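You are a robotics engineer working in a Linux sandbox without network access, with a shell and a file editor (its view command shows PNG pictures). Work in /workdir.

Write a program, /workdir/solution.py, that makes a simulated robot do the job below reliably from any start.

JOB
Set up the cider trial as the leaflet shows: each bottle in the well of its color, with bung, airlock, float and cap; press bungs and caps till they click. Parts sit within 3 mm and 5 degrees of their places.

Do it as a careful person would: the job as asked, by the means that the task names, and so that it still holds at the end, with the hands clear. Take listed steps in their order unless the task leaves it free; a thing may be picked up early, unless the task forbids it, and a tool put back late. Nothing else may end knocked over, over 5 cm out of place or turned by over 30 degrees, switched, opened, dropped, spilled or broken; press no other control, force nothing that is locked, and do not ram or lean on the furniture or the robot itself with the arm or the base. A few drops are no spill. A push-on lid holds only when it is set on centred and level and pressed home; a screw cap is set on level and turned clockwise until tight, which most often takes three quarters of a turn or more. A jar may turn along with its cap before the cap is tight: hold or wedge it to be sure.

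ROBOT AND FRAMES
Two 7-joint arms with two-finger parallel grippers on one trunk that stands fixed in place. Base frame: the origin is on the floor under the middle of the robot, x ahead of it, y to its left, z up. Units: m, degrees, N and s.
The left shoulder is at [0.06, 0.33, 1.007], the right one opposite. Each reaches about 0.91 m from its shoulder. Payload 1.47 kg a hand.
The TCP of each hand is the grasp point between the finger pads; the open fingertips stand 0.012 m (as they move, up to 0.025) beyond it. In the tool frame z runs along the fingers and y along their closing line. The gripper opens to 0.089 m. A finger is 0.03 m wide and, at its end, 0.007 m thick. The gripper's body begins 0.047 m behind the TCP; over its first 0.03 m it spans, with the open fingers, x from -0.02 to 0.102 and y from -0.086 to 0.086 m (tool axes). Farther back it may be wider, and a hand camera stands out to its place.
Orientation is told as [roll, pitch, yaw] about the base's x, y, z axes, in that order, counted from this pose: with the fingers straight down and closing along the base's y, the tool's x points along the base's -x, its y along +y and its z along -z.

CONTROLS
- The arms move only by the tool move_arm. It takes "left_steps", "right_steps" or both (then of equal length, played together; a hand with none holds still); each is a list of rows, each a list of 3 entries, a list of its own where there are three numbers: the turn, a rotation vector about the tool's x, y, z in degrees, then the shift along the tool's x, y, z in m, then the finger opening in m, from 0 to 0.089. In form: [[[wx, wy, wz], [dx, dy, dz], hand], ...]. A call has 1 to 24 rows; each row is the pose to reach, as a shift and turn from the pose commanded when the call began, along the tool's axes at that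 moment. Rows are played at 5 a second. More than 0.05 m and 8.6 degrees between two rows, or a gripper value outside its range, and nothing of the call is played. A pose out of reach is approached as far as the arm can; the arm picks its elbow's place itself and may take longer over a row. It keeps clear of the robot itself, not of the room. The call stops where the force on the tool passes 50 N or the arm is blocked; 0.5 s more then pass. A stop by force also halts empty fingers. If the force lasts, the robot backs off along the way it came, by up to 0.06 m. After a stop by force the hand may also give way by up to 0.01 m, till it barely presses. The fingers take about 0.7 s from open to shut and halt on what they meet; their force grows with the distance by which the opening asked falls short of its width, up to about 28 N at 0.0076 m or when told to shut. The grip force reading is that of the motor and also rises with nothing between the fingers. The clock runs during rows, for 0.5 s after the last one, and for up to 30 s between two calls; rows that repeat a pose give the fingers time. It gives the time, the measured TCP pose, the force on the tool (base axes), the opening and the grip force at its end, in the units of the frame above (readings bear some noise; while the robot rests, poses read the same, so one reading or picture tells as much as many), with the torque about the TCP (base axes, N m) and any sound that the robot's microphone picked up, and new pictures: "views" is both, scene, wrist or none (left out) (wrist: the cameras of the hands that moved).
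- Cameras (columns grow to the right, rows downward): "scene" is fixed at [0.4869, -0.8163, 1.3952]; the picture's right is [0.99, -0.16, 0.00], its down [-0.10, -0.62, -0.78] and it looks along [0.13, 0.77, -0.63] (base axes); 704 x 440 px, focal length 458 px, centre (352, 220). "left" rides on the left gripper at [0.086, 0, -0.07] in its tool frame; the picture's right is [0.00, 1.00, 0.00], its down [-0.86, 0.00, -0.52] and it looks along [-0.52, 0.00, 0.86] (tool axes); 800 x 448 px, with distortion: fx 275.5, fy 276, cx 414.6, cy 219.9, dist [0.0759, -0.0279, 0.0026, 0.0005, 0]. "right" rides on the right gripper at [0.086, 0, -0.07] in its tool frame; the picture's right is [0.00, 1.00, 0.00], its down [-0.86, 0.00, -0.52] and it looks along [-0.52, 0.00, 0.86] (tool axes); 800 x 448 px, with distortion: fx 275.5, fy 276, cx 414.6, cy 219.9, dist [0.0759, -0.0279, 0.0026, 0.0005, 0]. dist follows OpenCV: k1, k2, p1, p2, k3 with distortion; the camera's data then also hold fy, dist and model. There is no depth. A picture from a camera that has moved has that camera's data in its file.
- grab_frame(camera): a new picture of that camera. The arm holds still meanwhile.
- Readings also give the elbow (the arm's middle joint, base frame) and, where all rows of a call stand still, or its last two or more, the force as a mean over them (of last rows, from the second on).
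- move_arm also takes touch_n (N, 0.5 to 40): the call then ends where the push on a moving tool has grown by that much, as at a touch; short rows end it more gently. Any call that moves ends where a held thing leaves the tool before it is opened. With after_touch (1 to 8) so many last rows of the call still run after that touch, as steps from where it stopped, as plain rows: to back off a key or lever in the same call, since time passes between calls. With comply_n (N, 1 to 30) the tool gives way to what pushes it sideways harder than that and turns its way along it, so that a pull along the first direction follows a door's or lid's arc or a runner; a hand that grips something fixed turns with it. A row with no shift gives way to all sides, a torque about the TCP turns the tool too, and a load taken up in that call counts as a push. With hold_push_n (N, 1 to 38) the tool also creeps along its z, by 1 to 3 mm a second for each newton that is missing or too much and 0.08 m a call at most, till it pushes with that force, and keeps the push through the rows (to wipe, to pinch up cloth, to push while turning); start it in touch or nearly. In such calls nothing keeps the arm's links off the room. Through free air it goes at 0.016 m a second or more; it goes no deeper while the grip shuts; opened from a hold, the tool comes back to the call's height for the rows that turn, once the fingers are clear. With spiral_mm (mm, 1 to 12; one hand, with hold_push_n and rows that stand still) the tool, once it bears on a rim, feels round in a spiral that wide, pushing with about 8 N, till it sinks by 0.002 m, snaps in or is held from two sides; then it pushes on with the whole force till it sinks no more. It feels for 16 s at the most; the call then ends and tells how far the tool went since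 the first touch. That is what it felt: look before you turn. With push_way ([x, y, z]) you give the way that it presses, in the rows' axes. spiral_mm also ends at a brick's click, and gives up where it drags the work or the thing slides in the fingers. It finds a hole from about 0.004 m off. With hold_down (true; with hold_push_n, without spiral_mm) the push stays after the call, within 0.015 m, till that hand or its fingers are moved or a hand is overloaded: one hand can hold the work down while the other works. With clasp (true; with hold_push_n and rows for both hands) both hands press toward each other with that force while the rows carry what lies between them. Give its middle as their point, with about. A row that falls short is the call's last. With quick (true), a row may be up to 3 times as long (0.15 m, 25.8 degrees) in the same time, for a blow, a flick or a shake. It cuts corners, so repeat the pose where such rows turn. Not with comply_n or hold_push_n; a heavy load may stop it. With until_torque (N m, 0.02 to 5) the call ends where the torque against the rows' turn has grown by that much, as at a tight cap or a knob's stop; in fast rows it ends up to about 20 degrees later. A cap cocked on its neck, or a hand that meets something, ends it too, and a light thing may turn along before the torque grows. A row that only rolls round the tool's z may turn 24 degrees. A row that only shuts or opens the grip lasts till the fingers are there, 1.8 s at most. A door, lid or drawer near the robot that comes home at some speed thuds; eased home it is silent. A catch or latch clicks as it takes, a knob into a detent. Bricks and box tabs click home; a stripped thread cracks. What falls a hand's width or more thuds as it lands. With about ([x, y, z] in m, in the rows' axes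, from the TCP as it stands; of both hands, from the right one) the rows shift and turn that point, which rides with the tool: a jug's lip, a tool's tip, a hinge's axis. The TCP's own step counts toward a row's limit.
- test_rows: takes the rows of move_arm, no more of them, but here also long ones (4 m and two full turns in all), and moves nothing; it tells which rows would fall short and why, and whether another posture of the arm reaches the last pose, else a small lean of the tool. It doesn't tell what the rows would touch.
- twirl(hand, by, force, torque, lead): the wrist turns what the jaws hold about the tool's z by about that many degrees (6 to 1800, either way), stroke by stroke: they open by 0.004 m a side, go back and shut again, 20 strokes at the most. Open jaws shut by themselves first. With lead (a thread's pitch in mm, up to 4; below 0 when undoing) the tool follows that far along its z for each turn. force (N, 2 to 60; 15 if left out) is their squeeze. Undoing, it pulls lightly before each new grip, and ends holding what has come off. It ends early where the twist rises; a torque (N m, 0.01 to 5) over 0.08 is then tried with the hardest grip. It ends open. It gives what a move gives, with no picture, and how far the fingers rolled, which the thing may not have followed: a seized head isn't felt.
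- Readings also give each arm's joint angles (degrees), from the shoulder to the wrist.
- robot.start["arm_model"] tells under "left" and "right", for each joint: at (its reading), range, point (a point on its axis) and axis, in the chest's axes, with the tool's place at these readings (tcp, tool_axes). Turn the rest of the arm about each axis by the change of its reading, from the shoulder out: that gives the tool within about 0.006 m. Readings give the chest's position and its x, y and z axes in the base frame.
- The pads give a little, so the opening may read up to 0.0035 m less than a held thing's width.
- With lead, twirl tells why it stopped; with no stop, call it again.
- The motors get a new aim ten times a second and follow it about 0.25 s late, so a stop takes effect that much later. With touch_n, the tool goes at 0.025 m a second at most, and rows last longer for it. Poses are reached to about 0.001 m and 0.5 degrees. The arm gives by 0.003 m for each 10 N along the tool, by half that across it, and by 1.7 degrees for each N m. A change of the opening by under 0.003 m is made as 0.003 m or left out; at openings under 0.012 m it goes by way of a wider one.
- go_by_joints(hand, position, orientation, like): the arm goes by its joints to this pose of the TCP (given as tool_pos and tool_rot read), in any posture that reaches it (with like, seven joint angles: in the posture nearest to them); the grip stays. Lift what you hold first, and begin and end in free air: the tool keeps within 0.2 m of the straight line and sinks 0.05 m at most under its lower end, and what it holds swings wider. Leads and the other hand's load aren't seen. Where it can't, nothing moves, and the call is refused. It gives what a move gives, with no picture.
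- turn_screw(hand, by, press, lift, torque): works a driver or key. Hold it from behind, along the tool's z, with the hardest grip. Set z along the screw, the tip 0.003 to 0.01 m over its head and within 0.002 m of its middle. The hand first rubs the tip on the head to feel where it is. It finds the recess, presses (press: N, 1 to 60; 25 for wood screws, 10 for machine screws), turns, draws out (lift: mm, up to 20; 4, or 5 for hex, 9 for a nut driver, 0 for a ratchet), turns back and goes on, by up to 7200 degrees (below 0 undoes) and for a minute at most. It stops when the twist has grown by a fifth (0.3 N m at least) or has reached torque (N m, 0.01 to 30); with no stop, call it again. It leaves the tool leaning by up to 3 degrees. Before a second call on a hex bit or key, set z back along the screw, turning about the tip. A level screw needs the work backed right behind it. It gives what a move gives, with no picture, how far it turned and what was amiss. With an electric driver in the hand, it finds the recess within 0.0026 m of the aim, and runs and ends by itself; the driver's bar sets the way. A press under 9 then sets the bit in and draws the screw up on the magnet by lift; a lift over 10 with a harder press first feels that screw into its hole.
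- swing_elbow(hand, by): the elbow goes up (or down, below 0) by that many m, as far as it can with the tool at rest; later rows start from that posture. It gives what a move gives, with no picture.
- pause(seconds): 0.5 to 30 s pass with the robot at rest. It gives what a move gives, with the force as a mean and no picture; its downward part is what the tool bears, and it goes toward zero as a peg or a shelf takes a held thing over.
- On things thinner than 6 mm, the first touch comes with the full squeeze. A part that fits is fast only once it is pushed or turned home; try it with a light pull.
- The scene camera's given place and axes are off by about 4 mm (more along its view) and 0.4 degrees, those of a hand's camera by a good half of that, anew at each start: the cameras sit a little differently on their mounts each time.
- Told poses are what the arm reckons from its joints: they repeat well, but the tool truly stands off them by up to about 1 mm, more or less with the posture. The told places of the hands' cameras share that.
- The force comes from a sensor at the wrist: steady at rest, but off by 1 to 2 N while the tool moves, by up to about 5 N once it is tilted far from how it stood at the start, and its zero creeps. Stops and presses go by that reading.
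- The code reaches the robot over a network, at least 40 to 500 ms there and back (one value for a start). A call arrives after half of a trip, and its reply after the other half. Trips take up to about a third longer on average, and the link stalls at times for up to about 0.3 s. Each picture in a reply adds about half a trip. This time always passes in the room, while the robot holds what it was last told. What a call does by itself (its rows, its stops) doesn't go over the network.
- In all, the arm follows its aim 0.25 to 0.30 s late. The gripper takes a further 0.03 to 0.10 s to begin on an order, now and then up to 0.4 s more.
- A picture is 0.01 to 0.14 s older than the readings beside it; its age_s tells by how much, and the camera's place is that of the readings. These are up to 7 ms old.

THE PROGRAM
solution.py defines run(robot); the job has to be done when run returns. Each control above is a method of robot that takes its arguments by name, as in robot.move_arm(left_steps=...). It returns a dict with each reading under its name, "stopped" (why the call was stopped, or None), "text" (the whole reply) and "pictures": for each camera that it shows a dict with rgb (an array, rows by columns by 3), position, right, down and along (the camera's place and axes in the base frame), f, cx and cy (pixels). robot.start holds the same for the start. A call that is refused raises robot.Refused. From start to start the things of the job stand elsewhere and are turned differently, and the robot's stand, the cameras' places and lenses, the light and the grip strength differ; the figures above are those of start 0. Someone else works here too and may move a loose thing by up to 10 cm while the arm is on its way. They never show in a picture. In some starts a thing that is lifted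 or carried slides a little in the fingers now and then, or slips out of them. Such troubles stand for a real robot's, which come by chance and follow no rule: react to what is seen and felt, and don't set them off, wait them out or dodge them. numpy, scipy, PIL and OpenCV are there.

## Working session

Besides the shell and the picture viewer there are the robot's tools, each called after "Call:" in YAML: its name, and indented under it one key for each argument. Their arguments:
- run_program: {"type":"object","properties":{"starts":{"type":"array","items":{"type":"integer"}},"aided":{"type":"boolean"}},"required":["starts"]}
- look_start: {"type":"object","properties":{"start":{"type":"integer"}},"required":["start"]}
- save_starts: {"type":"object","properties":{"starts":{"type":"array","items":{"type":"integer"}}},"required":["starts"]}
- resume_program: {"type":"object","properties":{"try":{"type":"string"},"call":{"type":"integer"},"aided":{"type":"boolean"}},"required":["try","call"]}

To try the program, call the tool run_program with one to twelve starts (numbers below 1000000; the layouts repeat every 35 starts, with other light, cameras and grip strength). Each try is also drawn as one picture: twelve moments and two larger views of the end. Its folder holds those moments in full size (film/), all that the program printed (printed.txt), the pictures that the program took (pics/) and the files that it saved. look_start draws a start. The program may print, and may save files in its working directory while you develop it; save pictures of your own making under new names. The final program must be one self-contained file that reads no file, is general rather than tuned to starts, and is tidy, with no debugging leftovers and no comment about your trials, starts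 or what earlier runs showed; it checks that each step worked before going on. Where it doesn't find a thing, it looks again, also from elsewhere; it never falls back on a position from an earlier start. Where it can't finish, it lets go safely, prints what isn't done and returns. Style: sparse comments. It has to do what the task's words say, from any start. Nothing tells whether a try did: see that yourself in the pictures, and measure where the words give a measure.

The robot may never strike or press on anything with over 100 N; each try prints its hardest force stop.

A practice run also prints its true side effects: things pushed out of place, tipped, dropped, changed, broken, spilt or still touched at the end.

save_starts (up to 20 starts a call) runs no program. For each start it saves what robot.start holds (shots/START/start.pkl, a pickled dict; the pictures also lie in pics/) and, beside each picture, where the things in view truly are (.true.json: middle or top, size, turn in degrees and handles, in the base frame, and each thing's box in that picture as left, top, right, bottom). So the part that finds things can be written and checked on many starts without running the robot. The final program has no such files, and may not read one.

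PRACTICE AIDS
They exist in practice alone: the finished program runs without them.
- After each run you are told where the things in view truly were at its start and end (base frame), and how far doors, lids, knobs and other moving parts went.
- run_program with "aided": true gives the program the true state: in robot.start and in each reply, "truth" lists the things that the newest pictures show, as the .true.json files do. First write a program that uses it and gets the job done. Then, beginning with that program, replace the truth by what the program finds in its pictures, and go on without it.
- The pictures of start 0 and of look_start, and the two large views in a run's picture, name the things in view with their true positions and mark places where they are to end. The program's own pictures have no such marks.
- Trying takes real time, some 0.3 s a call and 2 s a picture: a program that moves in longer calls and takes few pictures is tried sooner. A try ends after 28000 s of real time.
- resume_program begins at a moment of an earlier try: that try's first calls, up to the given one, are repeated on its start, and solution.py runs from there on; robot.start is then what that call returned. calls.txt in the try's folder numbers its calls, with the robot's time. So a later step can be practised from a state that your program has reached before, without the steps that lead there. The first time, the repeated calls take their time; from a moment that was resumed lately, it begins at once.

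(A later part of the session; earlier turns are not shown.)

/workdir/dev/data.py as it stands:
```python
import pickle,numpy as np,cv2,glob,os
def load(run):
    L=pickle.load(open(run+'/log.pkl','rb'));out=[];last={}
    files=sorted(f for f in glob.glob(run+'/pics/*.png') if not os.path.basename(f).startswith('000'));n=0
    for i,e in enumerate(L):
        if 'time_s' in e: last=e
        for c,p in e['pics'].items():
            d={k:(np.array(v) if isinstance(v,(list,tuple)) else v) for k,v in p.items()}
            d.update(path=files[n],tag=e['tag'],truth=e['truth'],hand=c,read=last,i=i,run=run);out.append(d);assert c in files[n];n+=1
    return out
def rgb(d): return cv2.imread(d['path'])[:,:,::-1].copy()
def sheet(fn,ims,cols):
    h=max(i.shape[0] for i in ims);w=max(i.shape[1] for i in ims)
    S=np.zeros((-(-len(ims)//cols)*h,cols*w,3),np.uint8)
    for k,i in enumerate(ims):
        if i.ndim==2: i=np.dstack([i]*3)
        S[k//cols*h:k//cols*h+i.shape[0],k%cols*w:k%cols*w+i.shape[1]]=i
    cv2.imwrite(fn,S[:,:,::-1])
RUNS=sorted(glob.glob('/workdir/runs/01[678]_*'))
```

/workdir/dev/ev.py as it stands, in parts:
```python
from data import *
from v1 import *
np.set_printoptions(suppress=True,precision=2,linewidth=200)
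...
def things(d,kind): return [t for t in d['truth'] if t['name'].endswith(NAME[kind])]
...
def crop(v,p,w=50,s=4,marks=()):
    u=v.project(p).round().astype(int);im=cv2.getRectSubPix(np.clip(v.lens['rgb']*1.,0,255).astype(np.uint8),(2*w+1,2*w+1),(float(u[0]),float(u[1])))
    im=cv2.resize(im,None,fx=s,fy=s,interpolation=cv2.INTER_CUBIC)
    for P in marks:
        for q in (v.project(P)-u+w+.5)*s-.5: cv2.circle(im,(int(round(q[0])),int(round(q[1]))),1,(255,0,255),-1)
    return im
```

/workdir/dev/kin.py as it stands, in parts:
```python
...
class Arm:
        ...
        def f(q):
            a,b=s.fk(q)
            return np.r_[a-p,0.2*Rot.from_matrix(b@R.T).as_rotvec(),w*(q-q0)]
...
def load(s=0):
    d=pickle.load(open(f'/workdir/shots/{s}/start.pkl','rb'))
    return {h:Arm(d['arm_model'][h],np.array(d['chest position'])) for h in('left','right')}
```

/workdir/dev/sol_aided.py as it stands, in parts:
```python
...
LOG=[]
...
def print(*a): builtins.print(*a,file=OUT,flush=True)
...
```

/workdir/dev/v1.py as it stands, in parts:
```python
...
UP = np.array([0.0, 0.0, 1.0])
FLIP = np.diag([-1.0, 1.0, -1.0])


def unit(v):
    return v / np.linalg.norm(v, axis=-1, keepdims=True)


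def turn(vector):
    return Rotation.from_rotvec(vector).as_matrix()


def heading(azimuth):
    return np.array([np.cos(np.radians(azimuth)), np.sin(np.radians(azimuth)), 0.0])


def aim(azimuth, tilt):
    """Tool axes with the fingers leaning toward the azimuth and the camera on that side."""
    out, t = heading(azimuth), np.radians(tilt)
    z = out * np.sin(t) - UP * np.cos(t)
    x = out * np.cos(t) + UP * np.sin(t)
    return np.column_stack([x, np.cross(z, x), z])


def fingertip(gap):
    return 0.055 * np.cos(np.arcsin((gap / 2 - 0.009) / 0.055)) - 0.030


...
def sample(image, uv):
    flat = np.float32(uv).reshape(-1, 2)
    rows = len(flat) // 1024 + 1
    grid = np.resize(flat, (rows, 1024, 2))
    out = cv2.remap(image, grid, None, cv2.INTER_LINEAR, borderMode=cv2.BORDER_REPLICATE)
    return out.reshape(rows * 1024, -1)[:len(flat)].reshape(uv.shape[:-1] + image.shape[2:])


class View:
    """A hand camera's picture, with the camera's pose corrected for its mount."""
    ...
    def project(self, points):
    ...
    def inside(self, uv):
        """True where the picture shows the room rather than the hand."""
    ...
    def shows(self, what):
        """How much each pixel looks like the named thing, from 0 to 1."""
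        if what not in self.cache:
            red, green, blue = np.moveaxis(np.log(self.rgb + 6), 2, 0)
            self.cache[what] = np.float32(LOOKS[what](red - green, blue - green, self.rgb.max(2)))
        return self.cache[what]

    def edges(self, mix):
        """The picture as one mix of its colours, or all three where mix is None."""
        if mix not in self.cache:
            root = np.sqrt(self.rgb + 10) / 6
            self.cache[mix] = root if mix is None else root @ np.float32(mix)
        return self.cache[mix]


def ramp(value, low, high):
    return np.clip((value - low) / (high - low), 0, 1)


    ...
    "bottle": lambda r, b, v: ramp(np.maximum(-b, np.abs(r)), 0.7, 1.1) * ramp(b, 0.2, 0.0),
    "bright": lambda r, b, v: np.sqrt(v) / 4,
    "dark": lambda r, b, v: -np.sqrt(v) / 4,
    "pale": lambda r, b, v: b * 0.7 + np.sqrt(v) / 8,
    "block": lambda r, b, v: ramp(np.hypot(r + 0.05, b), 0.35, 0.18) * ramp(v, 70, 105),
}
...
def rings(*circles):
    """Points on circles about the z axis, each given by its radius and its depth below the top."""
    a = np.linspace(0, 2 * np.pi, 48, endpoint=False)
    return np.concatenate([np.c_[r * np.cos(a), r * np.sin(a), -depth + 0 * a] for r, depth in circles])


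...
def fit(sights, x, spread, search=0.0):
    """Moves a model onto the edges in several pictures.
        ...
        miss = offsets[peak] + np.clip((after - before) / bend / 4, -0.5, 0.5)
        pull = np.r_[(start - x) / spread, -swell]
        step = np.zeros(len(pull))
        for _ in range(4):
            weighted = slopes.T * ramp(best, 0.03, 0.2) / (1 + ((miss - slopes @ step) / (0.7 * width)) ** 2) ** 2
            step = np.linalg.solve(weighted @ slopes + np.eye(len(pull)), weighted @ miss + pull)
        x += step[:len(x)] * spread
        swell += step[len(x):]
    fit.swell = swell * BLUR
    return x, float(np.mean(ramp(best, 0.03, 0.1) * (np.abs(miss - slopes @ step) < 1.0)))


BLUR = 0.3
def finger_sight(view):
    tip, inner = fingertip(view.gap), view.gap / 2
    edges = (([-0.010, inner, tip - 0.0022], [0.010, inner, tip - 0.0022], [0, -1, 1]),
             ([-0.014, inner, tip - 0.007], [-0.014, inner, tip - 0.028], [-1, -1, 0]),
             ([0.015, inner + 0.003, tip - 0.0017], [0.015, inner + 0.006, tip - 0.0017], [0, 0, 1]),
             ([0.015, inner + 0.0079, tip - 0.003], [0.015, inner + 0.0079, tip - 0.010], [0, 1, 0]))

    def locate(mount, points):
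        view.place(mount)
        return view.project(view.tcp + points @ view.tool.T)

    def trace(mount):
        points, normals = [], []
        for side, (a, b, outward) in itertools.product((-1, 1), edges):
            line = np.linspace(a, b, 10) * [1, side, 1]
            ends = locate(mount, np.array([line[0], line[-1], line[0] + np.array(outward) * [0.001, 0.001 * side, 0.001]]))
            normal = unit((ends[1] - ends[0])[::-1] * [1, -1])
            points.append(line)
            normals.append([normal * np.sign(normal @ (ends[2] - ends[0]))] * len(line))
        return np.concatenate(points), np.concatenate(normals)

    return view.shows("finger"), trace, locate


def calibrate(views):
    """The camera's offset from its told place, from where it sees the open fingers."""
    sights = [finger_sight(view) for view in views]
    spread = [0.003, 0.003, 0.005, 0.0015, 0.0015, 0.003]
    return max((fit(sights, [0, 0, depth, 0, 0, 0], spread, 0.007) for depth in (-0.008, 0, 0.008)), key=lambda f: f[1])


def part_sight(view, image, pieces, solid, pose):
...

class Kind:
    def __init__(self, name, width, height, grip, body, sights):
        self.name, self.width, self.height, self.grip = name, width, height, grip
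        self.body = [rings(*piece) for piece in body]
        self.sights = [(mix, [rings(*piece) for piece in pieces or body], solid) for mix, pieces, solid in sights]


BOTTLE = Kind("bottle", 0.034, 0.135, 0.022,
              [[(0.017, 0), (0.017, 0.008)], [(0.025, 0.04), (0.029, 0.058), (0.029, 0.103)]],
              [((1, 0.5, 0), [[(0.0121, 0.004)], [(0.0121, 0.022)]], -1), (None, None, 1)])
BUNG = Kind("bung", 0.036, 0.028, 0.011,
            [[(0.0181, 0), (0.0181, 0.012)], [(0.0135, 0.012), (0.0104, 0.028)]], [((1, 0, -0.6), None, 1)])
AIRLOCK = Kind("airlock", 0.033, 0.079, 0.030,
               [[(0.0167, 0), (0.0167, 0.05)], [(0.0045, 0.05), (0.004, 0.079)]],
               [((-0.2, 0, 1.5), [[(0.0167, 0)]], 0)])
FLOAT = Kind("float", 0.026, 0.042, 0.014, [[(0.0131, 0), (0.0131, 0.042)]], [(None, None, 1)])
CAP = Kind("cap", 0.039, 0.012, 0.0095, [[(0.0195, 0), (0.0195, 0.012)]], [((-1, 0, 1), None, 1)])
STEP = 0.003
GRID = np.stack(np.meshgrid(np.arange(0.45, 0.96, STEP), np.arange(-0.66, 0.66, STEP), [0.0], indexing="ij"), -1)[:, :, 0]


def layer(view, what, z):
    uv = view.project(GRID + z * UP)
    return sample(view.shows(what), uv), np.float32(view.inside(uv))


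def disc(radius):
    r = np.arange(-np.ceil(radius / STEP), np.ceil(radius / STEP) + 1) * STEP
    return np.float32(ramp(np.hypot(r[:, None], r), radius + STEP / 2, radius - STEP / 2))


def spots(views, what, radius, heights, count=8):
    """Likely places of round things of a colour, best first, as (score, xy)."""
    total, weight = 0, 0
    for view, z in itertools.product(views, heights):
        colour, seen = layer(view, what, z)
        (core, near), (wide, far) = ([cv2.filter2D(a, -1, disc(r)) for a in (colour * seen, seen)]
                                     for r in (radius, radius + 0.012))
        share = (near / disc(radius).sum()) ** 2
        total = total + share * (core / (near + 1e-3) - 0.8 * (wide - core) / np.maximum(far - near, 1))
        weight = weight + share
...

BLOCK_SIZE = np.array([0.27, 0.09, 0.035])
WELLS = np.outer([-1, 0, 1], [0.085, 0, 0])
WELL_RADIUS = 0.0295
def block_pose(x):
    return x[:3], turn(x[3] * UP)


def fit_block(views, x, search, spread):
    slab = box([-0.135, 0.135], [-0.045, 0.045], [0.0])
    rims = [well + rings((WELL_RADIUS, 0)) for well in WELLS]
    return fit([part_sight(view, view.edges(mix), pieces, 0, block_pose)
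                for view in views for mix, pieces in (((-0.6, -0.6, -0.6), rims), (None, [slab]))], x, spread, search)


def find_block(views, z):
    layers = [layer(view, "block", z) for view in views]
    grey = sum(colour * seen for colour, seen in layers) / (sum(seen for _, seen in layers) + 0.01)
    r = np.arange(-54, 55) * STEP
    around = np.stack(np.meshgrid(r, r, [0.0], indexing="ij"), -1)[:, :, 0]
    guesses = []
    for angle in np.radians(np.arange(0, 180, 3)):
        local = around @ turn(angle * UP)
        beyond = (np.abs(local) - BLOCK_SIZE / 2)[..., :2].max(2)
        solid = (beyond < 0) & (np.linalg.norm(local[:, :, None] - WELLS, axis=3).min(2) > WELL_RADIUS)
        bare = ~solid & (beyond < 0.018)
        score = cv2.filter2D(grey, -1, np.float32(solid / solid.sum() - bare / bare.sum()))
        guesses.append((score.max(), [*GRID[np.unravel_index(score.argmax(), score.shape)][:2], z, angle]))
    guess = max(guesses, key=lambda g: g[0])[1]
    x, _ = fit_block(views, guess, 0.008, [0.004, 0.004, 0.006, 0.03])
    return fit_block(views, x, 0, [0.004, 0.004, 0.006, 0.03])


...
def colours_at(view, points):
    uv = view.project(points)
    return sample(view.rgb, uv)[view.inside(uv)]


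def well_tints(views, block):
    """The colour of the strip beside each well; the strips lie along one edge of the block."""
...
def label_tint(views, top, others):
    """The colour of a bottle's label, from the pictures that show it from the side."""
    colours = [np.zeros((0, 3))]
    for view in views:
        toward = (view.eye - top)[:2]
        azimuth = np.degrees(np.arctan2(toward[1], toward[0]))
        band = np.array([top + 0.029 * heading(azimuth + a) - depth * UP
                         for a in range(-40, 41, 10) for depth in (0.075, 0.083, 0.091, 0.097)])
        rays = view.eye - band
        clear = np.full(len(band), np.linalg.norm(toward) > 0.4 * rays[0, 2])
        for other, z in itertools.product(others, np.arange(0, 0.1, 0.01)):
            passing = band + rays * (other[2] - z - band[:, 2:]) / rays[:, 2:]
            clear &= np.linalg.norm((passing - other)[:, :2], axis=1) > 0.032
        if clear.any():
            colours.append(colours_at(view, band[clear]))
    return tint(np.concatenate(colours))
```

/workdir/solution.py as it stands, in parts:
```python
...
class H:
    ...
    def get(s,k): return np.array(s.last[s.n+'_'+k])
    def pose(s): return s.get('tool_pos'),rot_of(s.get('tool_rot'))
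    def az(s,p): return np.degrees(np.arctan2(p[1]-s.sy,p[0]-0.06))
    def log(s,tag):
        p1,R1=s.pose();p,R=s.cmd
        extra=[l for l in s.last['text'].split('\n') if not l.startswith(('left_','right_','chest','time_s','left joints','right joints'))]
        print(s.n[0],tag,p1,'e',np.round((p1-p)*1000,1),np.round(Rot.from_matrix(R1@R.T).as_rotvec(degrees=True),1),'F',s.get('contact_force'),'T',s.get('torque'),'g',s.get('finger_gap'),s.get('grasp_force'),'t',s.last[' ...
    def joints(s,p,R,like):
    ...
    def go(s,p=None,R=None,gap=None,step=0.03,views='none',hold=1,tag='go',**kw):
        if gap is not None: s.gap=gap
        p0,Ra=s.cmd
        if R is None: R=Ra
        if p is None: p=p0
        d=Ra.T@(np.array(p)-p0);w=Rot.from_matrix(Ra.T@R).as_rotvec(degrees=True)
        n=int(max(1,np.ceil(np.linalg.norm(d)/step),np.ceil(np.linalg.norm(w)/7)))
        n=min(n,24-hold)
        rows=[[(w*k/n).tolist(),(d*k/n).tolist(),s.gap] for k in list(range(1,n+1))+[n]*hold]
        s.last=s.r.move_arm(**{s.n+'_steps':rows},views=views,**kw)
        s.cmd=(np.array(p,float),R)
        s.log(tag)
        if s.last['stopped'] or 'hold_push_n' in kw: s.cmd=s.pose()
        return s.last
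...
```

```bash
cd /workdir/dev; python - <<'E'
s=open('v1.py').read()
head=s[:s.index('class Kind:')]
head=head.replace('''    fit.swell = swell * BLUR\n''','').replace('''BLUR = 0.3\ndef finger_sight''','def finger_sight')
head=head.replace('''FLIP = np.diag([-1.0, 1.0, -1.0])\n''','''FLIP = np.diag([-1.0, 1.0, -1.0])\nBLUR = 0.3\n''')
head=head.replace('''    "bright": lambda r, b, v: np.sqrt(v) / 4,
    "dark": lambda r, b, v: -np.sqrt(v) / 4,
    "pale": lambda r, b, v: b * 0.7 + np.sqrt(v) / 8,
''','''    "wood": lambda r, b, v: ramp(np.hypot(r - 0.22, b + 0.42), 0.27, 0.17) * ramp(v, 70, 100),
''')
head=head.replace('''def aim(azimuth, tilt):''','''def bearing(vector):
    return np.degrees(np.arctan2(vector[1], vector[0]))


def wrap(degrees):
    return (degrees + 180) % 360 - 180


def angle(a, b):
    return np.degrees(np.arccos(np.clip(a @ b, -1, 1)))


def apart(a, b):
    return np.linalg.norm((a - b)[..., :2], axis=-1)


def lean(axis):
    """The shortest turn that takes the vertical to this axis."""
    return turn(unit(np.cross(UP, axis) + [1e-9, 0, 0]) * np.radians(angle(UP, axis)))


def aim(azimuth, tilt):''')
tail='''class Kind:
    """A kind of part. Its shape is given in convex pieces, each as (radius, depth below the top) pairs.

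    grip is how far the fingers reach down it, sink how far it goes into its seat and slope the angle of its
    axis when it lies. A sight names a mix of colours, the pieces whose edges show in it, and whether these
    hide each other (1), are seen through each other (-1) or neither (0).
    """

    def __init__(self, name, grip, sink, slope, shape, close, far=None, held=None, fallen=None):
        self.name, self.grip, self.sink, self.slope = name, grip, sink, slope
        self.width, self.height = 2 * shape[0][0][0], shape[-1][-1][1]
        self.shape = [rings(*piece) for piece in shape]
        self.close, self.far, self.held, self.fallen = (
            [(mix, [rings(*piece) for piece in pieces or shape], solid) for mix, pieces, solid in sights or close]
            for sights in (close, far, held, fallen))


BOTTLE_BODY = [(0.025, 0.043), (0.029, 0.062), (0.029, 0.103)]
BOTTLE = Kind("bottle", 0.022, 0.026, 0,
              [[(0.017, 0), (0.017, 0.04)], [(0.025, 0.04), (0.029, 0.058), (0.029, 0.135)]],
              close=[((1, 0.5, 0), [[(0.0121, 0.004)], [(0.0121, 0.022)]], -1),
                     (None, [[(0.017, 0), (0.017, 0.008)], [(0.025, 0.04), (0.029, 0.058), (0.029, 0.103)]], 1)],
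              far=[(None, [BOTTLE_BODY], 0)])
BUNG = Kind("bung", 0.011, 0.016, 25, [[(0.018, 0), (0.018, 0.012)], [(0.0135, 0.012), (0.0104, 0.028)]],
            close=[((1, 0, -0.6), None, 1)])
CUP, RIM = [(0.0167, 0), (0.0167, 0.05)], [(0.0167, 0)]
AIRLOCK = Kind("airlock", 0.030, 0.024, 0, [CUP, [(0.0045, 0.05), (0.004, 0.079)]],
               close=[((-0.2, 0, 1.5), [RIM], 0)],
               far=[((-0.5, 0, 1.5), [CUP], 0), ((-0.2, 0, 1.5), [RIM], 0)],
               held=[((-0.2, 0, 1.5), [CUP], 0), ((-0.2, 0, 1.5), [RIM], 0)],
               fallen=[((-0.5, 0, 1.5), None, 1)])
FLOAT = Kind("float", 0.014, 0.052, 0, [[(0.0131, 0), (0.0131, 0.042)]],
             close=[(None, None, 1)], far=[((0.5, 0.5, 0.5), None, 0)],
             held=[(None, None, 1), (None, [[(0.0131, 0)]], 0)])
CAP = Kind("cap", 0.0095, 0.008, 0, [[(0.0193, 0), (0.0193, 0.012)]], close=[((-1, 0, 1), None, 1)])
KINDS = [BOTTLE, BUNG, AIRLOCK, FLOAT, CAP]


class Part:
    """A part with the centre of its top face and the axis that points from its bottom to its top."""

    def __init__(self, kind, top, axis=UP):
        self.kind, self.top, self.axis = kind, np.array(top), axis
        self.middle = self.top - axis * kind.height / 2

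    def pieces(self):
        return [self.top + piece @ lean(self.axis).T for piece in self.kind.shape]

    def points(self):
        return np.concatenate(self.pieces())

    def bottom(self):
        return self.points()[:, 2].min()


def measure(part, views, sights, search=0.006, rise=0.003, swing=0.001):
    """The part's pose fitted to the pictures, and how well it fits. rise and swing tell how unsure it was."""
    axes = lean(part.axis)

    def pose(x):
        turned = axes @ turn([x[3], x[4], 0])
        return part.middle + x[:3] + turned[:, 2] * part.kind.height / 2, turned

    x, quality = fit([part_sight(view, view.edges(mix), pieces, solid, pose)
                      for view in views for mix, pieces, solid in sights],
                     np.zeros(5), [0.003, 0.003, rise, swing, swing], search)
    top, turned = pose(x)
    return Part(part.kind, top, turned[:, 2]), quality


def measure_held(part, view):
    """The same for a part between the fingers, where it can slide, pivot and be squashed."""
    kind, across = part.kind, view.tool[:, 1]
    axes = np.column_stack([np.cross(across, part.axis), across, part.axis])
    squash = -0.22 if kind is BUNG else 0.0

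    def pose(x):
        turned = axes @ turn([0, x[3], 0])
        top = part.top + axes @ x[[0, 2, 1]] + (turned[:, 2] - part.axis) * kind.grip / 2
        return top, turned * [1, 1 + x[4], 1]

    x, quality = fit([part_sight(view, view.edges(mix), pieces, solid, pose) for mix, pieces, solid in kind.held],
                     [0, 0, 0, 0, squash], [0.002, 0.001, 0.001, 0.03, 0.005 - squash / 2], 0.005)
    top, turned = pose(x)
    return Part(kind, top, turned[:, 2]), quality


STEP = 0.003


def grid(step):
    xs, ys = np.arange(0.45, 0.99, step), np.arange(-0.78, 0.78, step)
    return np.stack(np.meshgrid(xs, ys, [0.0], indexing="ij"), -1)[:, :, 0]


GRID = grid(STEP)


def layer(view, what, z):
    """A picture's likeness to the named thing over the grid at height z, and which cells it shows."""
    uv = view.project(GRID + np.multiply.outer(z, UP))
    return sample(view.shows(what), uv), np.float32(view.inside(uv))


def disc(radius):
    r = np.arange(-np.ceil(radius / STEP), np.ceil(radius / STEP) + 1) * STEP
    return np.float32(ramp(np.hypot(r[:, None], r), radius + STEP / 2, radius - STEP / 2))


def peaks(score, cells, spacing, count):
    found = []
    while len(found) < count and score.max() > 0.15:
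        best = cells[np.unravel_index(score.argmax(), score.shape)]
        found.append((float(score.max()), best))
        score = score * (apart(cells, best) > spacing)
    return found


def spots(views, what, radius, heights, count=10):
    """Likely places of round things of a colour, best first, as (score, place)."""
    total, weight = 0, 0
    for view, z in itertools.product(views, heights):
        colour, seen = layer(view, what, z)
        (core, near), (wide, far) = ([cv2.filter2D(a, -1, disc(r)) for a in (colour * seen, seen)]
                                     for r in (radius, radius + 0.012))
        share = (near / disc(radius).sum()) ** 2
        total = total + share * (core / (near + 1e-3) - 0.8 * (wide - core) / np.maximum(far - near, 1))
        weight = weight + share
    return peaks(total / (weight + 0.3), GRID, 2 * radius, count)


def rims(views, radius, z, count=14):
    """Likely places of level circles of any colour, best first, as (score, place)."""
    cells, r = grid(STEP / 2), np.arange(-16, 17) * STEP / 2
    around = r[:, None] + 1j * r
    ring = np.exp(-0.5 * ((np.abs(around) - radius) / 0.0015) ** 2 + 2j * np.angle(around))
    ring /= np.abs(ring).sum()
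    total, weight = 0, 0
    for view in views:
        uv = view.project(cells + z * UP)
        seen = np.float32(view.inside(uv))
        dx, dy = np.gradient(sample(view.edges((-0.2, 0, 1.5)), uv))
        scale = seen / (dx * dx + dy * dy + 0.02 ** 2)
        votes = cv2.filter2D((dx * dx - dy * dy) * scale, -1, ring.real) + cv2.filter2D(2 * dx * dy * scale, -1, ring.imag)
        share = cv2.filter2D(seen, -1, np.abs(ring)) * (0.3 / np.linalg.norm(cells + z * UP - view.eye, axis=2)) ** 4
        total, weight = total + votes * share, weight + share
    return peaks(total / (weight + 0.2), cells, 0.02, count)


def find_standing(kind, views, floor, others):
    """Parts of a kind that stand upright on this floor, away from the others, likeliest first."""
    top, radius = floor + kind.height, kind.width / 2
    if kind is AIRLOCK:
        places = rims(views, 0.016, top)
    elif kind is BOTTLE:
        places = spots(views, "bottle", 0.025, floor + np.array([0.02, 0.05, 0.08]))
    else:
        places = spots(views, kind.name, radius - 0.001, floor + kind.height * np.array([0.5, 0.85]))
    found = []
    for score, place in places:
        part, quality = measure(Part(kind, place + top * UP), views, kind.far, 0.018 if kind is BOTTLE else 0.7 * radius)
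        if quality > 0.3:
            found.append((quality * score ** 0.5, part))
    chosen = []
    for _, part in sorted(found, key=lambda f: -f[0]):
        if all(apart(part.top, other.top) > 0.03 for other in others + chosen):
            chosen.append(part)
    return chosen


'''
rest=s[s.index('BLOCK_SIZE ='):]
rest=rest.replace('''    rims = [well + rings((WELL_RADIUS, 0)) for well in WELLS]''','''    mouths = [well + rings((WELL_RADIUS, 0)) for well in WELLS]''').replace("(-0.6, -0.6, -0.6), rims)","(-0.6, -0.6, -0.6), mouths)")
rest=rest.replace("for angle in np.radians","for yaw in np.radians").replace("turn(angle * UP)","turn(yaw * UP)").replace("z, angle]","z, yaw]")
rest=rest.replace("        azimuth = np.degrees(np.arctan2(toward[1], toward[0]))\n","").replace("heading(azimuth + a)","heading(bearing(toward) + a)")
open('v2.py','w').write(head+tail+rest)
E
sed -i 's/from v1 import/from v2 import/' ev.py
cat > t7.py <<'E'
from ev import *
import time
for r in RUNS:
    D=load(r);O=[d for d in D if d['tag']=='over'];V=[view(d) for d in O];t0=time.time();s=r[-2:];P=[]
    b=[t for t in O[0]['truth'] if 'block' in t['name']][0];B,q=find_block(V,.775);s+=' blk z%.1f'%(1000*(B[2]-.775))
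    for kind in (BOTTLE,BUNG,CAP,AIRLOCK,FLOAT):
        C=find_standing(kind,V,B[2]-.027,P);P+=C[:3];T=np.array([top(o) for o in things(O[0],kind.name)])
        s+=' |%s n%d e%.0f z%.0f'%(kind.name[:2],len(C),1000*max(min(apart(c.top,t) for c in C[:3]) for t in T),1000*max([c.top[2]-T[0,2] for c in C[:3]],key=abs))
    print(s,'%.1fs'%(time.time()-t0))
E
python t7.py
```

```text
22 blk z-0.0 |bo n8 e5 z2 |bu n4 e2 z1 |ca n3 e2 z-2 |ai n4 e2 z0 |fl n4 e2 z-1 2.3s
t1 blk z1.4 |bo n5 e2 z2 |bu n4 e1 z3 |ca n3 e2 z-1 |ai n3 e2 z2 |fl n5 e2 z0 2.1s
t2 blk z-0.8 |bo n8 e4 z2 |bu n4 e2 z-1 |ca n3 e2 z-2 |ai n3 e2 z2 |fl n4 e2 z-2 2.2s
t4 blk z0.5 |bo n8 e3 z-1 |bu n3 e1 z2 |ca n3 e1 z-4 |ai n4 e0 z-1 |fl n4 e2 z-3 2.2s
t5 blk z1.7 |bo n7 e5 z1 |bu n3 e2 z1 |ca n3 e1 z1 |ai n3 e1 z2 |fl n3 e1 z2 2.2s
t6 blk z1.1 |bo n6 e2 z3 |bu n3 e2 z2 |ca n3 e2 z1 |ai n3 e1 z2 |fl n5 e1 z1 2.2s
t7 blk z-1.8 |bo n7 e3 z-2 |bu n4 e2 z-1 |ca n3 e2 z-5 |ai n3 e1 z-2 |fl n4 e1 z-3 2.1s
10 blk z1.5 |bo n6 e1 z1 |bu n5 e1 z2 |ca n3 e2 z1 |ai n3 e2 z1 |fl n4 e3 z1 2.2s
11 blk z2.3 |bo n8 e1 z6 |bu n3 e1 z4 |ca n3 e2 z-1 |ai n3 e2 z1 |fl n4 e2 z-0 2.1s
12 blk z1.2 |bo n5 e2 z4 |bu n5 e1 z2 |ca n3 e1 z1 |ai n3 e1 z2 |fl n3 e1 z1 2.2s
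13 blk z0.5 |bo n5 e1 z-1 |bu n3 e1 z1 |ca n3 e2 z4 |ai n3 e1 z3 |fl n6 e2 z2 2.2s
14 blk z-0.8 |bo n4 e4 z-2 |bu n5 e2 z-0 |ca n3 e2 z-2 |ai n3 e2 z-0 |fl n4 e2 z-1 2.2s
15 blk z0.7 |bo n5 e1 z-1 |bu n4 e1 z1 |ca n3 e1 z-1 |ai n3 e2 z1 |fl n4 e2 z-1 2.3s
16 blk z-1.4 |bo n6 e3 z1 |bu n5 e1 z-2 |ca n3 e1 z-1 |ai n3 e1 z-1 |fl n4 e2 z-2 2.2s
17 blk z1.2 |bo n6 e2 z3 |bu n3 e2 z1 |ca n3 e1 z2 |ai n4 e1 z2 |fl n4 e1 z1 2.2s
18 blk z0.9 |bo n9 e3 z3 |bu n4 e1 z2 |ca n3 e1 z-1 |ai n3 e1 z1 |fl n5 e1 z1 2.2s
19 blk z0.8 |bo n6 e2 z3 |bu n4 e1 z1 |ca n3 e1 z-1 |ai n4 e0 z1 |fl n4 e0 z0 2.1s
t8 blk z1.1 |bo n7 e2 z4 |bu n4 e1 z0 |ca n3 e1 z1 |ai n4 e0 z2 |fl n3 e1 z1 2.1s
t9 blk z-1.0 |bo n7 e3 z-3 |bu n3 e2 z-0 |ca n3 e2 z-4 |ai n4 e1 z1 |fl n4 e1 z-3 2.1s
```

```bash
cd /workdir/dev; cat > t8.py <<'E'
from ev import *
ims=[]
for r in RUNS:
    for d in load(r):
        if d['tag'].endswith('lost'):
            k=d['tag'].split()[0]
            for t in things(d,k):
                if t['tilt']>10: ims.append(crop(view(d),np.array(t['centre']),35,4))
sheet('/workdir/pics/a.png',ims,4)
E
python t8.py
```

```text
(no output)
```

View /workdir/pics/a.png

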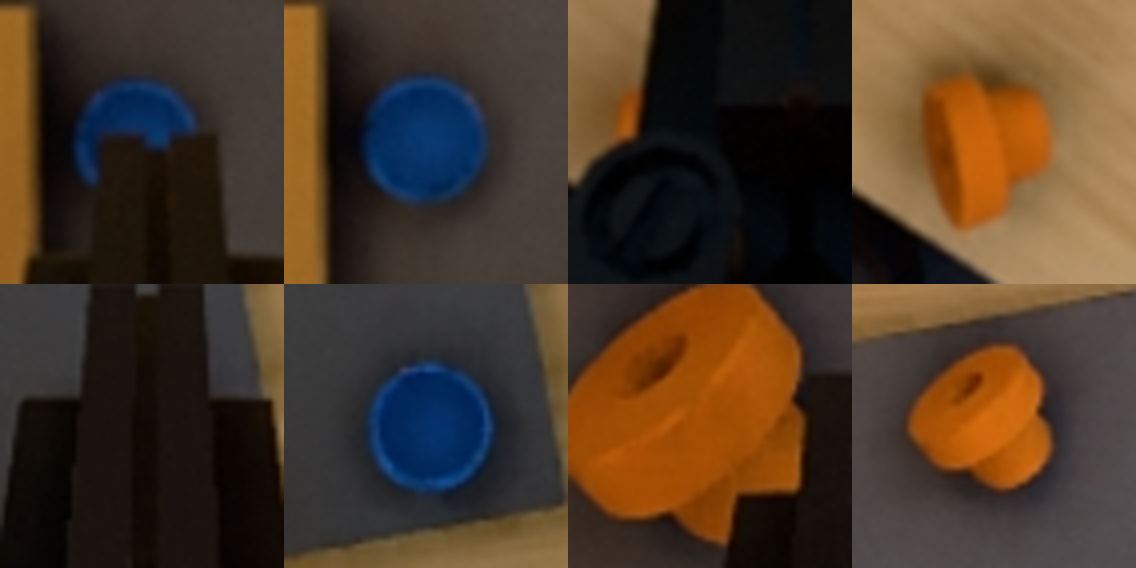

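```bash
cd /workdir/dev; cat > v3.py <<'E'


def resting(kind, place, axis, floor):
    """A part on this floor with its middle over the place, settled from the given axis."""
    if abs(axis[2]) > 0.8:
        axis = UP * np.sign(axis[2])
    else:
        axis = heading(bearing(axis)) * np.cos(np.radians(kind.slope)) + UP * np.sin(np.radians(kind.slope))
    part = Part(kind, np.r_[place[:2], 0] + axis * kind.height / 2, axis)
    return Part(kind, part.top + (floor - part.bottom()) * UP, axis)


def hollowness(part, views):
    """How much the top face looks like an open end, a light rim round a dim inside; None where none shows it."""
    radius, axes, values = part.kind.width / 2, lean(part.axis), []
    for view in views:
        if angle(part.axis, unit(view.eye - part.top)) < 68:
            uv = [view.project(part.top + rings((radius - inset, 0)) @ axes.T) for inset in (0.001, 0.0016, 0.0042)]
            outer, inner, inside = (np.log(sample(view.rgb, ring).sum(1) + 20) for ring in uv)
            values += list((np.maximum(outer, inner) - inside)[view.inside(uv[0])])
    return np.median(values) if len(values) > 20 else None


def identify(kind, views, place, floor):
    """The rest pose in which a part near this place best explains the pictures, and how well it does."""
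    axes = [UP, -UP] + [heading(azimuth) for azimuth in range(0, 360, 30)]
    fits = [measure(resting(kind, place, axis, floor), views, kind.fallen, 0.012, 0.003, 0.03 if axis[2] else 0.2)
            for axis in axes]
    part = max(fits, key=lambda f: f[1])[0]
    part, quality = measure(part, views, kind.fallen, 0, 0.003, 0.1)
    if kind in (FLOAT, CAP):
        flipped = Part(kind, part.top - part.axis * kind.height, -part.axis)
        ends = [hollowness(end, views) for end in (part, flipped)]
        top, bottom = (HOLLOW if value is None else value for value in ends)
        if top > bottom:
            part = flipped
    return part, quality


HOLLOW = 0.05
E
cat > m2.py <<'E'


OPEN = 0.089
BOARD = 0.008
SLACK = 0.015


class Trouble(Exception):
    """A step did not go as planned."""


def hand_points(gap):
    """Points on the fingers, the gripper's body, the camera and the wrist, in the tool frame."""
    tip, half = fingertip(gap), gap / 2
    blocks = [((-0.015, 0.015), (half, half + 0.008), (tip - 0.012, tip)),
              ((-0.015, 0.015), (half, half + 0.012), (tip - 0.045, tip - 0.012)),
              ((-0.017, 0.017), (half, half + 0.042), (-0.075, tip - 0.05)),
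              ((-0.02, 0.102), (0, 0.035), (-0.077, -0.047)),
              ((-0.058, 0.11), (0, 0.04), (-0.12, -0.082)),
              ((-0.04, 0.04), (0, 0.04), (-0.2, -0.13)),
              ((-0.115, 0.045), (0, 0.055), (-0.28, -0.21))]
    points = np.concatenate([box(*(np.linspace(a, b, 2 + int((b - a) / 0.014)) for a, b in block)) for block in blocks])
    return np.concatenate([points, points * [1, -1, 1]])


def azimuth_of(tool):
    return bearing(np.cross(UP, tool[:, 1]))


def hold_tilt(part, tool):
    """The tilt at which the hand holds this part upright."""
    x, _, z = part.axis @ tool
    return np.degrees(np.arctan2(x, -z))


def mountable(part, tool):
    return 15 < hold_tilt(part, tool) < 68 and abs(part.axis @ tool[:, 1]) < 0.3


def standing(part):
    return abs(part.axis[2]) > 0.8


class Grasp:
    """A way to take a part, with the fingers closing across it or, if it lies, on its ends."""

    def __init__(self, part, azimuth, tilt):
        kind, self.azimuth, self.tilt, self.width = part.kind, azimuth, tilt, part.kind.width
        if standing(part):
            self.tool = lean(part.axis * np.sign(part.axis[2])) @ aim(azimuth, tilt)
        else:
            quarters = round(wrap(azimuth - bearing(part.axis)) / 90)
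            self.tool = aim(bearing(part.axis) + 90 * quarters, tilt)
            self.width = kind.height if quarters % 2 else kind.width
        self.gap = min(self.width + 0.022, OPEN)
        if mountable(part, self.tool):
            down, slant, below = -part.axis, hold_tilt(part, self.tool), kind.grip / 2
            centre = part.top + down * below
        else:
            down, slant, level = -UP, tilt, part.bottom() + 0.0025
            centre = part.top + part.axis * kind.shape[0][-1, 2] / 2 if self.width == kind.width else part.middle
            if standing(part):
                centre = np.r_[centre[:2], max(level, part.middle[2] - 0.012) + 0.005]
            below = 0.005 if standing(part) else centre[2] - level
        side = 1 if slant >= 0 else -1
        behind = side * min(below * np.tan(np.radians(45 - abs(slant))), 0.015)
        corner = centre + down * below - behind * np.cross(self.tool[:, 1], down)
        self.tcp = corner - self.tool @ [-0.015 * side, 0, fingertip(self.width)]

    def held(self, part):
        """The part in the tool's frame, once the fingers have centred it."""
        axis, middle = part.axis @ self.tool, (part.middle - self.tcp) @ self.tool
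        axis = unit(axis * [1, 0, 1]) if abs(axis[1]) < 0.5 else np.array([0, np.sign(axis[1]), 0])
        return Part(part.kind, middle * [1, 0, 1] + axis * part.kind.height / 2, axis)


def carried(held, tcp, tool):
    return Part(held.kind, tcp + tool @ held.top, tool @ held.axis)


def fingers_lowest(tool, gap):
    return (box([-0.015, 0.015], [0], [fingertip(gap)]) @ tool[2]).min()


class Hand:
    """One arm. tcp and tool follow the pose last commanded, from which the rows of a move count."""

    def __init__(self, robot, name):
        self.robot, self.name, self.reply = robot, name, robot.start
        self.side = 1 if name == "left" else -1
        self.shoulder = np.array(robot.start["chest position"]) + [0.06, 0.33 * self.side, 0]
        self.tcp, self.tool = self.measured()
        self.gap, self.load, self.width, self.heard = OPEN, None, 0.0, ""
        self.mount, self.gains = np.zeros(6), np.ones(3)

    def read(self, key):
        return np.array(self.reply[f"{self.name}_{key}"])

    def measured(self):
        return self.read("tool_pos"), Rotation.from_euler("xyz", self.read("tool_rot"), degrees=True).as_matrix() @ FLIP

    def radial(self, point):
        return bearing(point - self.shoulder)

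    def slack(self, tcp, tool):
        """How far within the arm's reach a pose lies."""
        x, y, z = (tcp - self.shoulder) @ tool - [0, 0, 0.247]
        return 0.6488 - np.hypot(z, np.hypot(x, y) - 0.076)

    def reaches(self, tcp, tool, rise=0.0):
        return (abs(wrap(azimuth_of(tool) - self.radial(tcp))) < 116
                and min(self.slack(tcp, tool), self.slack(tcp + rise * UP, tool)) > SLACK)

    def unfold(self):
        """Brings the arm into its working posture, with the elbow up and the camera on top."""
        orientation = Rotation.from_matrix(aim(0, 30) @ FLIP).as_euler("xyz", degrees=True)
        self.reply = self.robot.go_by_joints(hand=self.name, position=[0.58, 0.33 * self.side, 1.05],
                                             orientation=orientation.tolist(), like=[0, 0, 0, 130, 0, 0, 0])
        self.tcp, self.tool = self.measured()

    def play(self, poses, **options):
        """One call through these poses. True if it ran to its end."""
        rows = [[Rotation.from_matrix(self.tool.T @ tool).as_rotvec(degrees=True).tolist(),
                 ((tcp - self.tcp) @ self.tool).tolist(), float(self.gap)] for tcp, tool in poses]
        self.reply = self.robot.move_arm(**{self.name + "_steps": rows}, views="none", **options)
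        self.heard += str(self.reply.get("heard") or "")
        stopped = self.reply["stopped"]
        self.tcp, self.tool = self.measured() if stopped or "hold_push_n" in options else poses[-1]
        if self.load and self.read("finger_gap") < self.width - 0.004:
            self.load = None
            raise Trouble("it slipped out of the fingers")
        return not stopped

    def follow(self, poses, speed, rest=2, **options):
        """Moves through these poses, by at most speed a row. True if nothing stopped it."""
        rows, last = [], (self.tcp, self.tool)
        for k, (tcp, tool) in enumerate(poses):
            shift, spin = tcp - last[0], Rotation.from_matrix(last[1].T @ tool).as_rotvec()
            length = max(np.linalg.norm(shift) / speed, np.linalg.norm(spin) / np.radians(7))
            if length > 0.4 or k == len(poses) - 1:
                count = int(length) + 1
                rows += [(last[0] + shift * i / count, last[1] @ turn(spin * i / count)) for i in range(1, count + 1)]
                last = (tcp, tool)
        rows += [last] * rest
        return all(self.play(rows[k:k + 24], **options) for k in range(0, len(rows), 24))

    def go(self, tcp, speed=0.015, **options):
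        return self.follow([(tcp, self.tool)], speed, **options)

    def glide(self, poses, speed):
        """A move through free air, which has to arrive."""
        done = self.follow(poses, speed)
        tcp, tool = self.measured()
        if not done or np.linalg.norm(tcp - self.tcp) > 0.004 or np.abs(tool - self.tool).max() > 0.03:
            self.tcp, self.tool = tcp, tool
            raise Trouble("the arm did not get through")

    def shift(self, by, speed=0.015):
        self.glide([(self.tcp + by, self.tool)], speed)

    def set_gap(self, gap):
        self.gap = gap
        self.play([(self.tcp, self.tool)] * 3)

    def let_go(self, gap):
        self.load = None
        self.set_gap(gap)

    def look(self):
        picture = self.robot.grab_frame(camera=self.name)["pictures"][self.name]
        return View(picture, *self.measured(), self.read("finger_gap"), self.mount, self.gains)

    def adjust(self, views, table):
        """Sets the camera's white balance by the table top and its mount by the open fingers."""
        wood = colours_at(views[-1], box(np.arange(0.55, 0.85, 0.01), np.arange(-0.22, 0.22, 0.01), [table]))
        self.gains = np.array([180, 143, 93]) / np.median(wood[(wood[:, 0] > 1.3 * wood[:, 2]) & (wood[:, 0] > 50)], 0)
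        views = [View(view.lens, view.tcp, view.tool, view.gap, self.mount, self.gains) for view in views]
        self.mount = calibrate(views)[0]
        for view in views:
            view.place(self.mount)
            view.cache.clear()
        return views


def cells(points):
    index = np.rint((points[..., :2] - GRID[0, 0, :2]) / STEP).astype(int)
    return np.clip(index[..., 0], 0, GRID.shape[0] - 1), np.clip(index[..., 1], 0, GRID.shape[1] - 1)


def raise_ground(ground, points):
    mask = np.zeros(ground.shape, np.uint8)
    cv2.fillConvexPoly(mask, cv2.convexHull(np.int32(np.column_stack(cells(points)[::-1]))), 1)
    np.maximum(ground, mask * np.float32(points[:, 2].max()), out=ground)


def widen(ground, margin):
    return cv2.dilate(ground, np.uint8(disc(margin) > 0.4))


def overlap(ground, points, tcp, tool):
    """How far these points of the tool frame would lie under the ground's surface."""
    points = tcp + points @ tool.T
    return (ground[cells(points)] - points[:, 2]).max()


class Site:
    """A well and the parts that stand in it so far."""

    def __init__(self, colour, mouth):
        self.colour, self.mouth, self.parts = colour, mouth, []

    def base(self):
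        """The part that takes the next one; the cap goes onto the airlock, like the float."""
        return self.parts[min(len(self.parts), 3) - 1]

    def seat(self):
        return self.base().top if self.parts else self.mouth


class Job:
    def __init__(self, robot):
        self.robot = robot
        self.hands = [Hand(robot, "left"), Hand(robot, "right")]
        self.active = None
        self.table = 0.74
        self.fixed = np.full(GRID.shape[:2], self.table + 0.16, np.float32)
        self.loose, self.sites = [], []
        self.failed = []

    # Moving

    def ground(self, margin=0.0, without=()):
        """The height of everything known, with each thing grown sideways by the margin."""
        ground = self.fixed.copy()
        if self.sites:
            origin, axes = block_pose(self.block)
            raise_ground(ground, origin + box([-0.135, 0.135], [-0.045, 0.045], [0]) @ axes.T)
        for part in self.loose + [part for site in self.sites for part in site.parts]:
            if part not in without:
                for piece in part.pieces():
                    raise_ground(ground, piece)
        return widen(ground, margin) if margin else ground

    def use(self, hand):
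        if self.active not in (None, hand):
            self.park(self.active)
        self.active = hand

    def park(self, hand):
        tcp = np.array([0.5, 0.48 * hand.side, 1.06])
        self.travel(hand, tcp, aim(hand.radial(tcp), 30))

    def travel(self, hand, goal, tool):
        """Goes to a pose over all that stands between; a load is kept as low as that allows."""
        ends = [azimuth_of(hand.tool), azimuth_of(tool)]
        first, last = (turn(np.radians(-azimuth) * UP) @ axes for azimuth, axes in zip(ends, (hand.tool, tool)))
        spin = Rotation.from_matrix(first.T @ last).as_rotvec()
        length = apart(goal, hand.tcp) + 0.12 * (np.radians(abs(ends[1] - ends[0])) + np.linalg.norm(spin))
        points = hand_points(hand.width if hand.load else max(hand.gap, hand.read("finger_gap")))
        if hand.load:
            points = np.concatenate([points, hand.load.points()])
        margin = 0.011 if hand.load else 0.02
        ground, poses = self.ground(margin + 0.003), []
        shares = np.linspace(0, 1, int(length / 0.01) + 2)
        for share in shares:
            tcp = hand.tcp + share * (goal - hand.tcp)
            axes = turn(np.radians(np.interp(share, [0, 1], ends)) * UP) @ first @ turn(share * spin)
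            if hand.load:
                tcp[2] = min(hand.tcp[2], goal[2])
            if 0 < share < 1 and not (hand.load and hand.load.kind is BOTTLE):
                leans = (axes @ turn([0, np.radians(by), 0]) for by in sorted(range(-60, 61, 2), key=abs))
                axes = next((leant for leant in leans if hand.slack(tcp, leant) > SLACK / 2), axes)
            poses.append((tcp + max(overlap(ground, points, tcp, axes) + margin, 0) * UP, axes))
        heights = np.array([tcp[2] for tcp, _ in poses])
        heights[[0, -1]] = np.maximum(heights[[0, -1]], [hand.tcp[2], goal[2]])
        heights = (heights - 1.5 * length * np.abs(shares[:, None] - shares)).max(1)
        heights = np.minimum(np.maximum.accumulate(heights), np.maximum.accumulate(heights[::-1])[::-1])
        poses = [(np.r_[tcp[:2], z], axes) for (tcp, axes), z in zip(poses, heights)]
        hand.glide(poses[:1] * 2 + poses + [(goal, tool)], 0.02 if hand.load else 0.04)

    def overlook(self, hand, point, height=0.17):
        """A picture from above the point, or from as near to there as the arm gets."""
        self.use(hand)
        ground, points, azimuth = self.ground(0.015), hand_points(OPEN), hand.radial(point)
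        for back, tilt in itertools.product(np.arange(0, 0.6, 0.02), (30, 35, 40, 45, 50)):
            tool = aim(azimuth, tilt)
            tcp = point + height * UP - back * heading(azimuth) - tool @ [0.086, 0, -0.07]
            tcp = tcp + max(overlap(ground, points, tcp, tool) + 0.02, 0) * UP
            if hand.reaches(tcp, tool):
                break
        hand.gap = OPEN
        self.travel(hand, tcp, tool)
        return hand.look()

    def nearest_hand(self, point):
        return min(self.hands, key=lambda hand: apart(hand.shoulder, point) - 0.08 * (hand is self.active))

    # Finding things

    def survey(self):
        for hand in self.hands:
            hand.unfold()
        views = []
        self.active = self.hands[0]
        for hand in self.hands[::-1]:
            self.use(hand)
            taken = []
            for x, y, z in ((0.58, 0.33, 1.05), (0.66, 0.2, 1.0), (0.62, 0.05, 1.0)):
                tcp = np.array([x, y * hand.side, z])
                self.travel(hand, tcp, aim(hand.radial(tcp), 45))
                taken.append(hand.look())
            views += hand.adjust(taken, self.table)
        for y in (0.0, 0.3, -0.3, 0.15, -0.15, 0.5, -0.5, None):
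            if self.take_stock(views) or y is None:
                break
            point = np.array([0.72, y, self.table])
            views.append(self.overlook(self.nearest_hand(point), point, 0.35))
        if not self.sites:
            raise Trouble("the block was not found")
        self.map_table(views)

    def take_stock(self, views):
        """Finds the block and the parts. True if all are there."""
        block, quality = find_block(views, self.table + BLOCK_SIZE[2])
        if quality < 0.5:
            return False
        self.table, loose = block[2] - BLOCK_SIZE[2], []
        for kind in (BOTTLE, BUNG, CAP, AIRLOCK, FLOAT):
            loose += find_standing(kind, views, self.table + BOARD, loose)[:3]
        self.block, self.loose = block, loose
        self.sites = [Site(colour, None) for colour in well_tints(views, block)]
        self.move_block(block)
        bottles = [part for part in loose if part.kind is BOTTLE]
        for bottle in bottles:
            bottle.colour = label_tint(views, bottle.top, [other.top for other in bottles if other is not bottle])
        return len(loose) == 15 and all(np.linalg.norm(thing.colour) > 0.15 for thing in bottles + self.sites)

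    def move_block(self, block):
        origin, axes = block_pose(block)
        for site, mouth in zip(self.sites, origin + WELLS @ axes.T):
            site.parts = [Part(part.kind, part.top + mouth - site.mouth) for part in site.parts]
            site.mouth = mouth
        self.block = block

    def map_table(self, views):
        """Marks the bare table top, the boards round the parts and the airlocks' rack."""
        self.bare = np.max([np.prod(layer(view, "wood", self.table), axis=0) for view in views], axis=0)
        near = np.min([apart(GRID, part.top) for part in self.loose], axis=0) < 0.075
        self.fixed = np.float32(self.table + BOARD * (near & (self.bare < 0.5)))
        row = [part.top for part in self.loose if part.kind is AIRLOCK]
        if len(row) > 1:
            along = unit(max((a - b for a, b in itertools.combinations(row, 2)), key=np.linalg.norm) * [1, 1, 0])
            ends = box([-0.032, 0.032], [-0.016, 0.016], [-0.055]) @ [along, np.cross(UP, along), UP]
            raise_ground(self.fixed, np.concatenate([top + ends for top in row]))

    def replace(self, part, pose):
        """Gives a part a new pose."""
        part.top, part.axis, part.middle = pose.top, pose.axis, pose.middle

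    def search(self, part):
        """Looks for a part that has moved or fallen, close by at first and then all over the table."""
        kind, views, tried = part.kind, [], []
        if part in self.loose:
            self.loose.remove(part)
        start = np.r_[np.clip(part.middle[0], 0.62, 0.8), part.middle[1], self.table]
        sweep = box([0.6, 0.8], np.arange(-0.6, 0.61, 0.2), [self.table])
        for point in [start + [0, -0.07, 0], start + [0, 0.07, 0], *sorted(sweep, key=lambda p: apart(p, start))]:
            views.append(self.overlook(self.nearest_hand(point), point, 0.32))
            if len(views) < 2:
                continue
            ground, guesses = self.ground(), []
            others = [other.middle for other in self.loose if other.kind is kind or other.kind.height > 0.02]
            raised = ground + (0.05 if kind is BOTTLE else 0.013)
            for _, place in spots(views[-4:], kind.name, min(kind.width / 2, 0.015), [raised], 8):
                if all(apart(place, other) > 0.02 for other in others + tried):
                    guesses.append(identify(kind, views[-4:], place, ground[cells(place)]))
            if not guesses or max(quality for _, quality in guesses) < 0.35:
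                continue
            guess = max(guesses, key=lambda g: g[1])[0]
            found, quality = self.examine(guess)
            if quality > 0.55:
                self.replace(part, found)
                self.loose.append(part)
                return
            tried.append(guess.middle)
        raise Trouble("it was not found")

    def examine(self, guess):
        """Tells from three close pictures how a part lies."""
        hand = self.nearest_hand(guess.middle)
        azimuth = hand.radial(guess.middle)
        self.loose.append(guess)
        try:
            top = np.r_[guess.middle[:2], guess.points()[:, 2].max()]
            views = [self.overlook(hand, top + reach * heading(azimuth + off), 0.16)
                     for off, reach in ((180, 0.08), (75, 0.09), (-75, 0.09))]
        finally:
            self.loose.remove(guess)
        return identify(guess.kind, views, guess.middle, guess.bottom())

    # Planning

    def grasps(self, hand, part, ground):
        """The grasps that this hand can reach and has room for, best first, as (cost, grasp)."""
        radial, bottom = hand.radial(part.middle), part.bottom()
        ground = np.where(ground < bottom + 0.005, np.minimum(ground, bottom), ground)
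        if standing(part):
            ways = itertools.product(radial + np.arange(-105, 106, 15), (30, 35, 40, 45, 20 if part.axis[2] > 0 else 60))
        else:
            ways = [(bearing(part.axis), tilt) for tilt in (-30, -25, -15)]
            ways += itertools.product(bearing(part.axis) + np.arange(0, 360, 90), (30, 45, 15, 0))
        found = []
        for azimuth, tilt in ways:
            grasp = Grasp(part, azimuth, tilt)
            if (hand.reaches(grasp.tcp, grasp.tool, 0.08)
                    and overlap(ground, hand_points(grasp.gap), grasp.tcp, grasp.tool) < 0):
                cost = abs(wrap(azimuth - radial)) / 60 + abs(tilt - 30) / 60 + (grasp.width != part.kind.width)
                cost += 1.5 * sum(abs(wrap(azimuth - before)) < 25 for before in self.failed)
                found.append((cost, grasp))
        return sorted(found, key=lambda f: f[0])

    def delivery(self, hand, held, site, ground):
        """The azimuth from which the hand can set what it holds into the site, or None."""
        kind, tilt = held.kind, hold_tilt(held, np.eye(3))
        for off in (0, 15, -15, 30, -30, 45, -45, 60, -60):
            azimuth = hand.radial(site.mouth) + off
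            tool = aim(azimuth, tilt)
            tcp = site.seat() + (kind.height - min(kind.sink, 0.026)) * UP - tool @ held.top
            if hand.reaches(tcp, tool, 0.05) and overlap(ground, hand_points(kind.width + 0.022), tcp, tool) < 0:
                return azimuth
        return None

    def direct_plan(self, part, site, near, around):
        """The best (cost, hand, grasp) that takes the part straight to the site, or None."""
        plans = []
        for hand in self.hands:
            for cost, grasp in self.grasps(hand, part, near):
                if mountable(part, grasp.tool) and self.delivery(hand, grasp.held(part), site, around) is not None:
                    plans.append((cost + 0.05 * (hand is not self.active), hand, grasp))
                    break
        return min(plans, key=lambda plan: plan[0], default=None)

    def free_spots(self, part):
        """Places on the bare table, well back from its edge, where a part can be set down."""
        clear = np.uint8((cv2.blur(self.bare, (5, 5)) > 0.5) & (self.ground(without=[part]) < self.table + 0.004))
        room = np.minimum(cv2.distanceTransform(clear, cv2.DIST_L2, 5) * STEP, 0.09)
        score = np.where((room > 0.05) & (GRID[..., 0] < 0.7), 1 + 10 * room - GRID[..., 0], 0)
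        return [place + self.table * UP for _, place in peaks(score, GRID, 0.07, 14)]

    def setting(self, held, spot, tool):
        """Where the TCP is when the held part, or else a fingertip, meets the table at the spot."""
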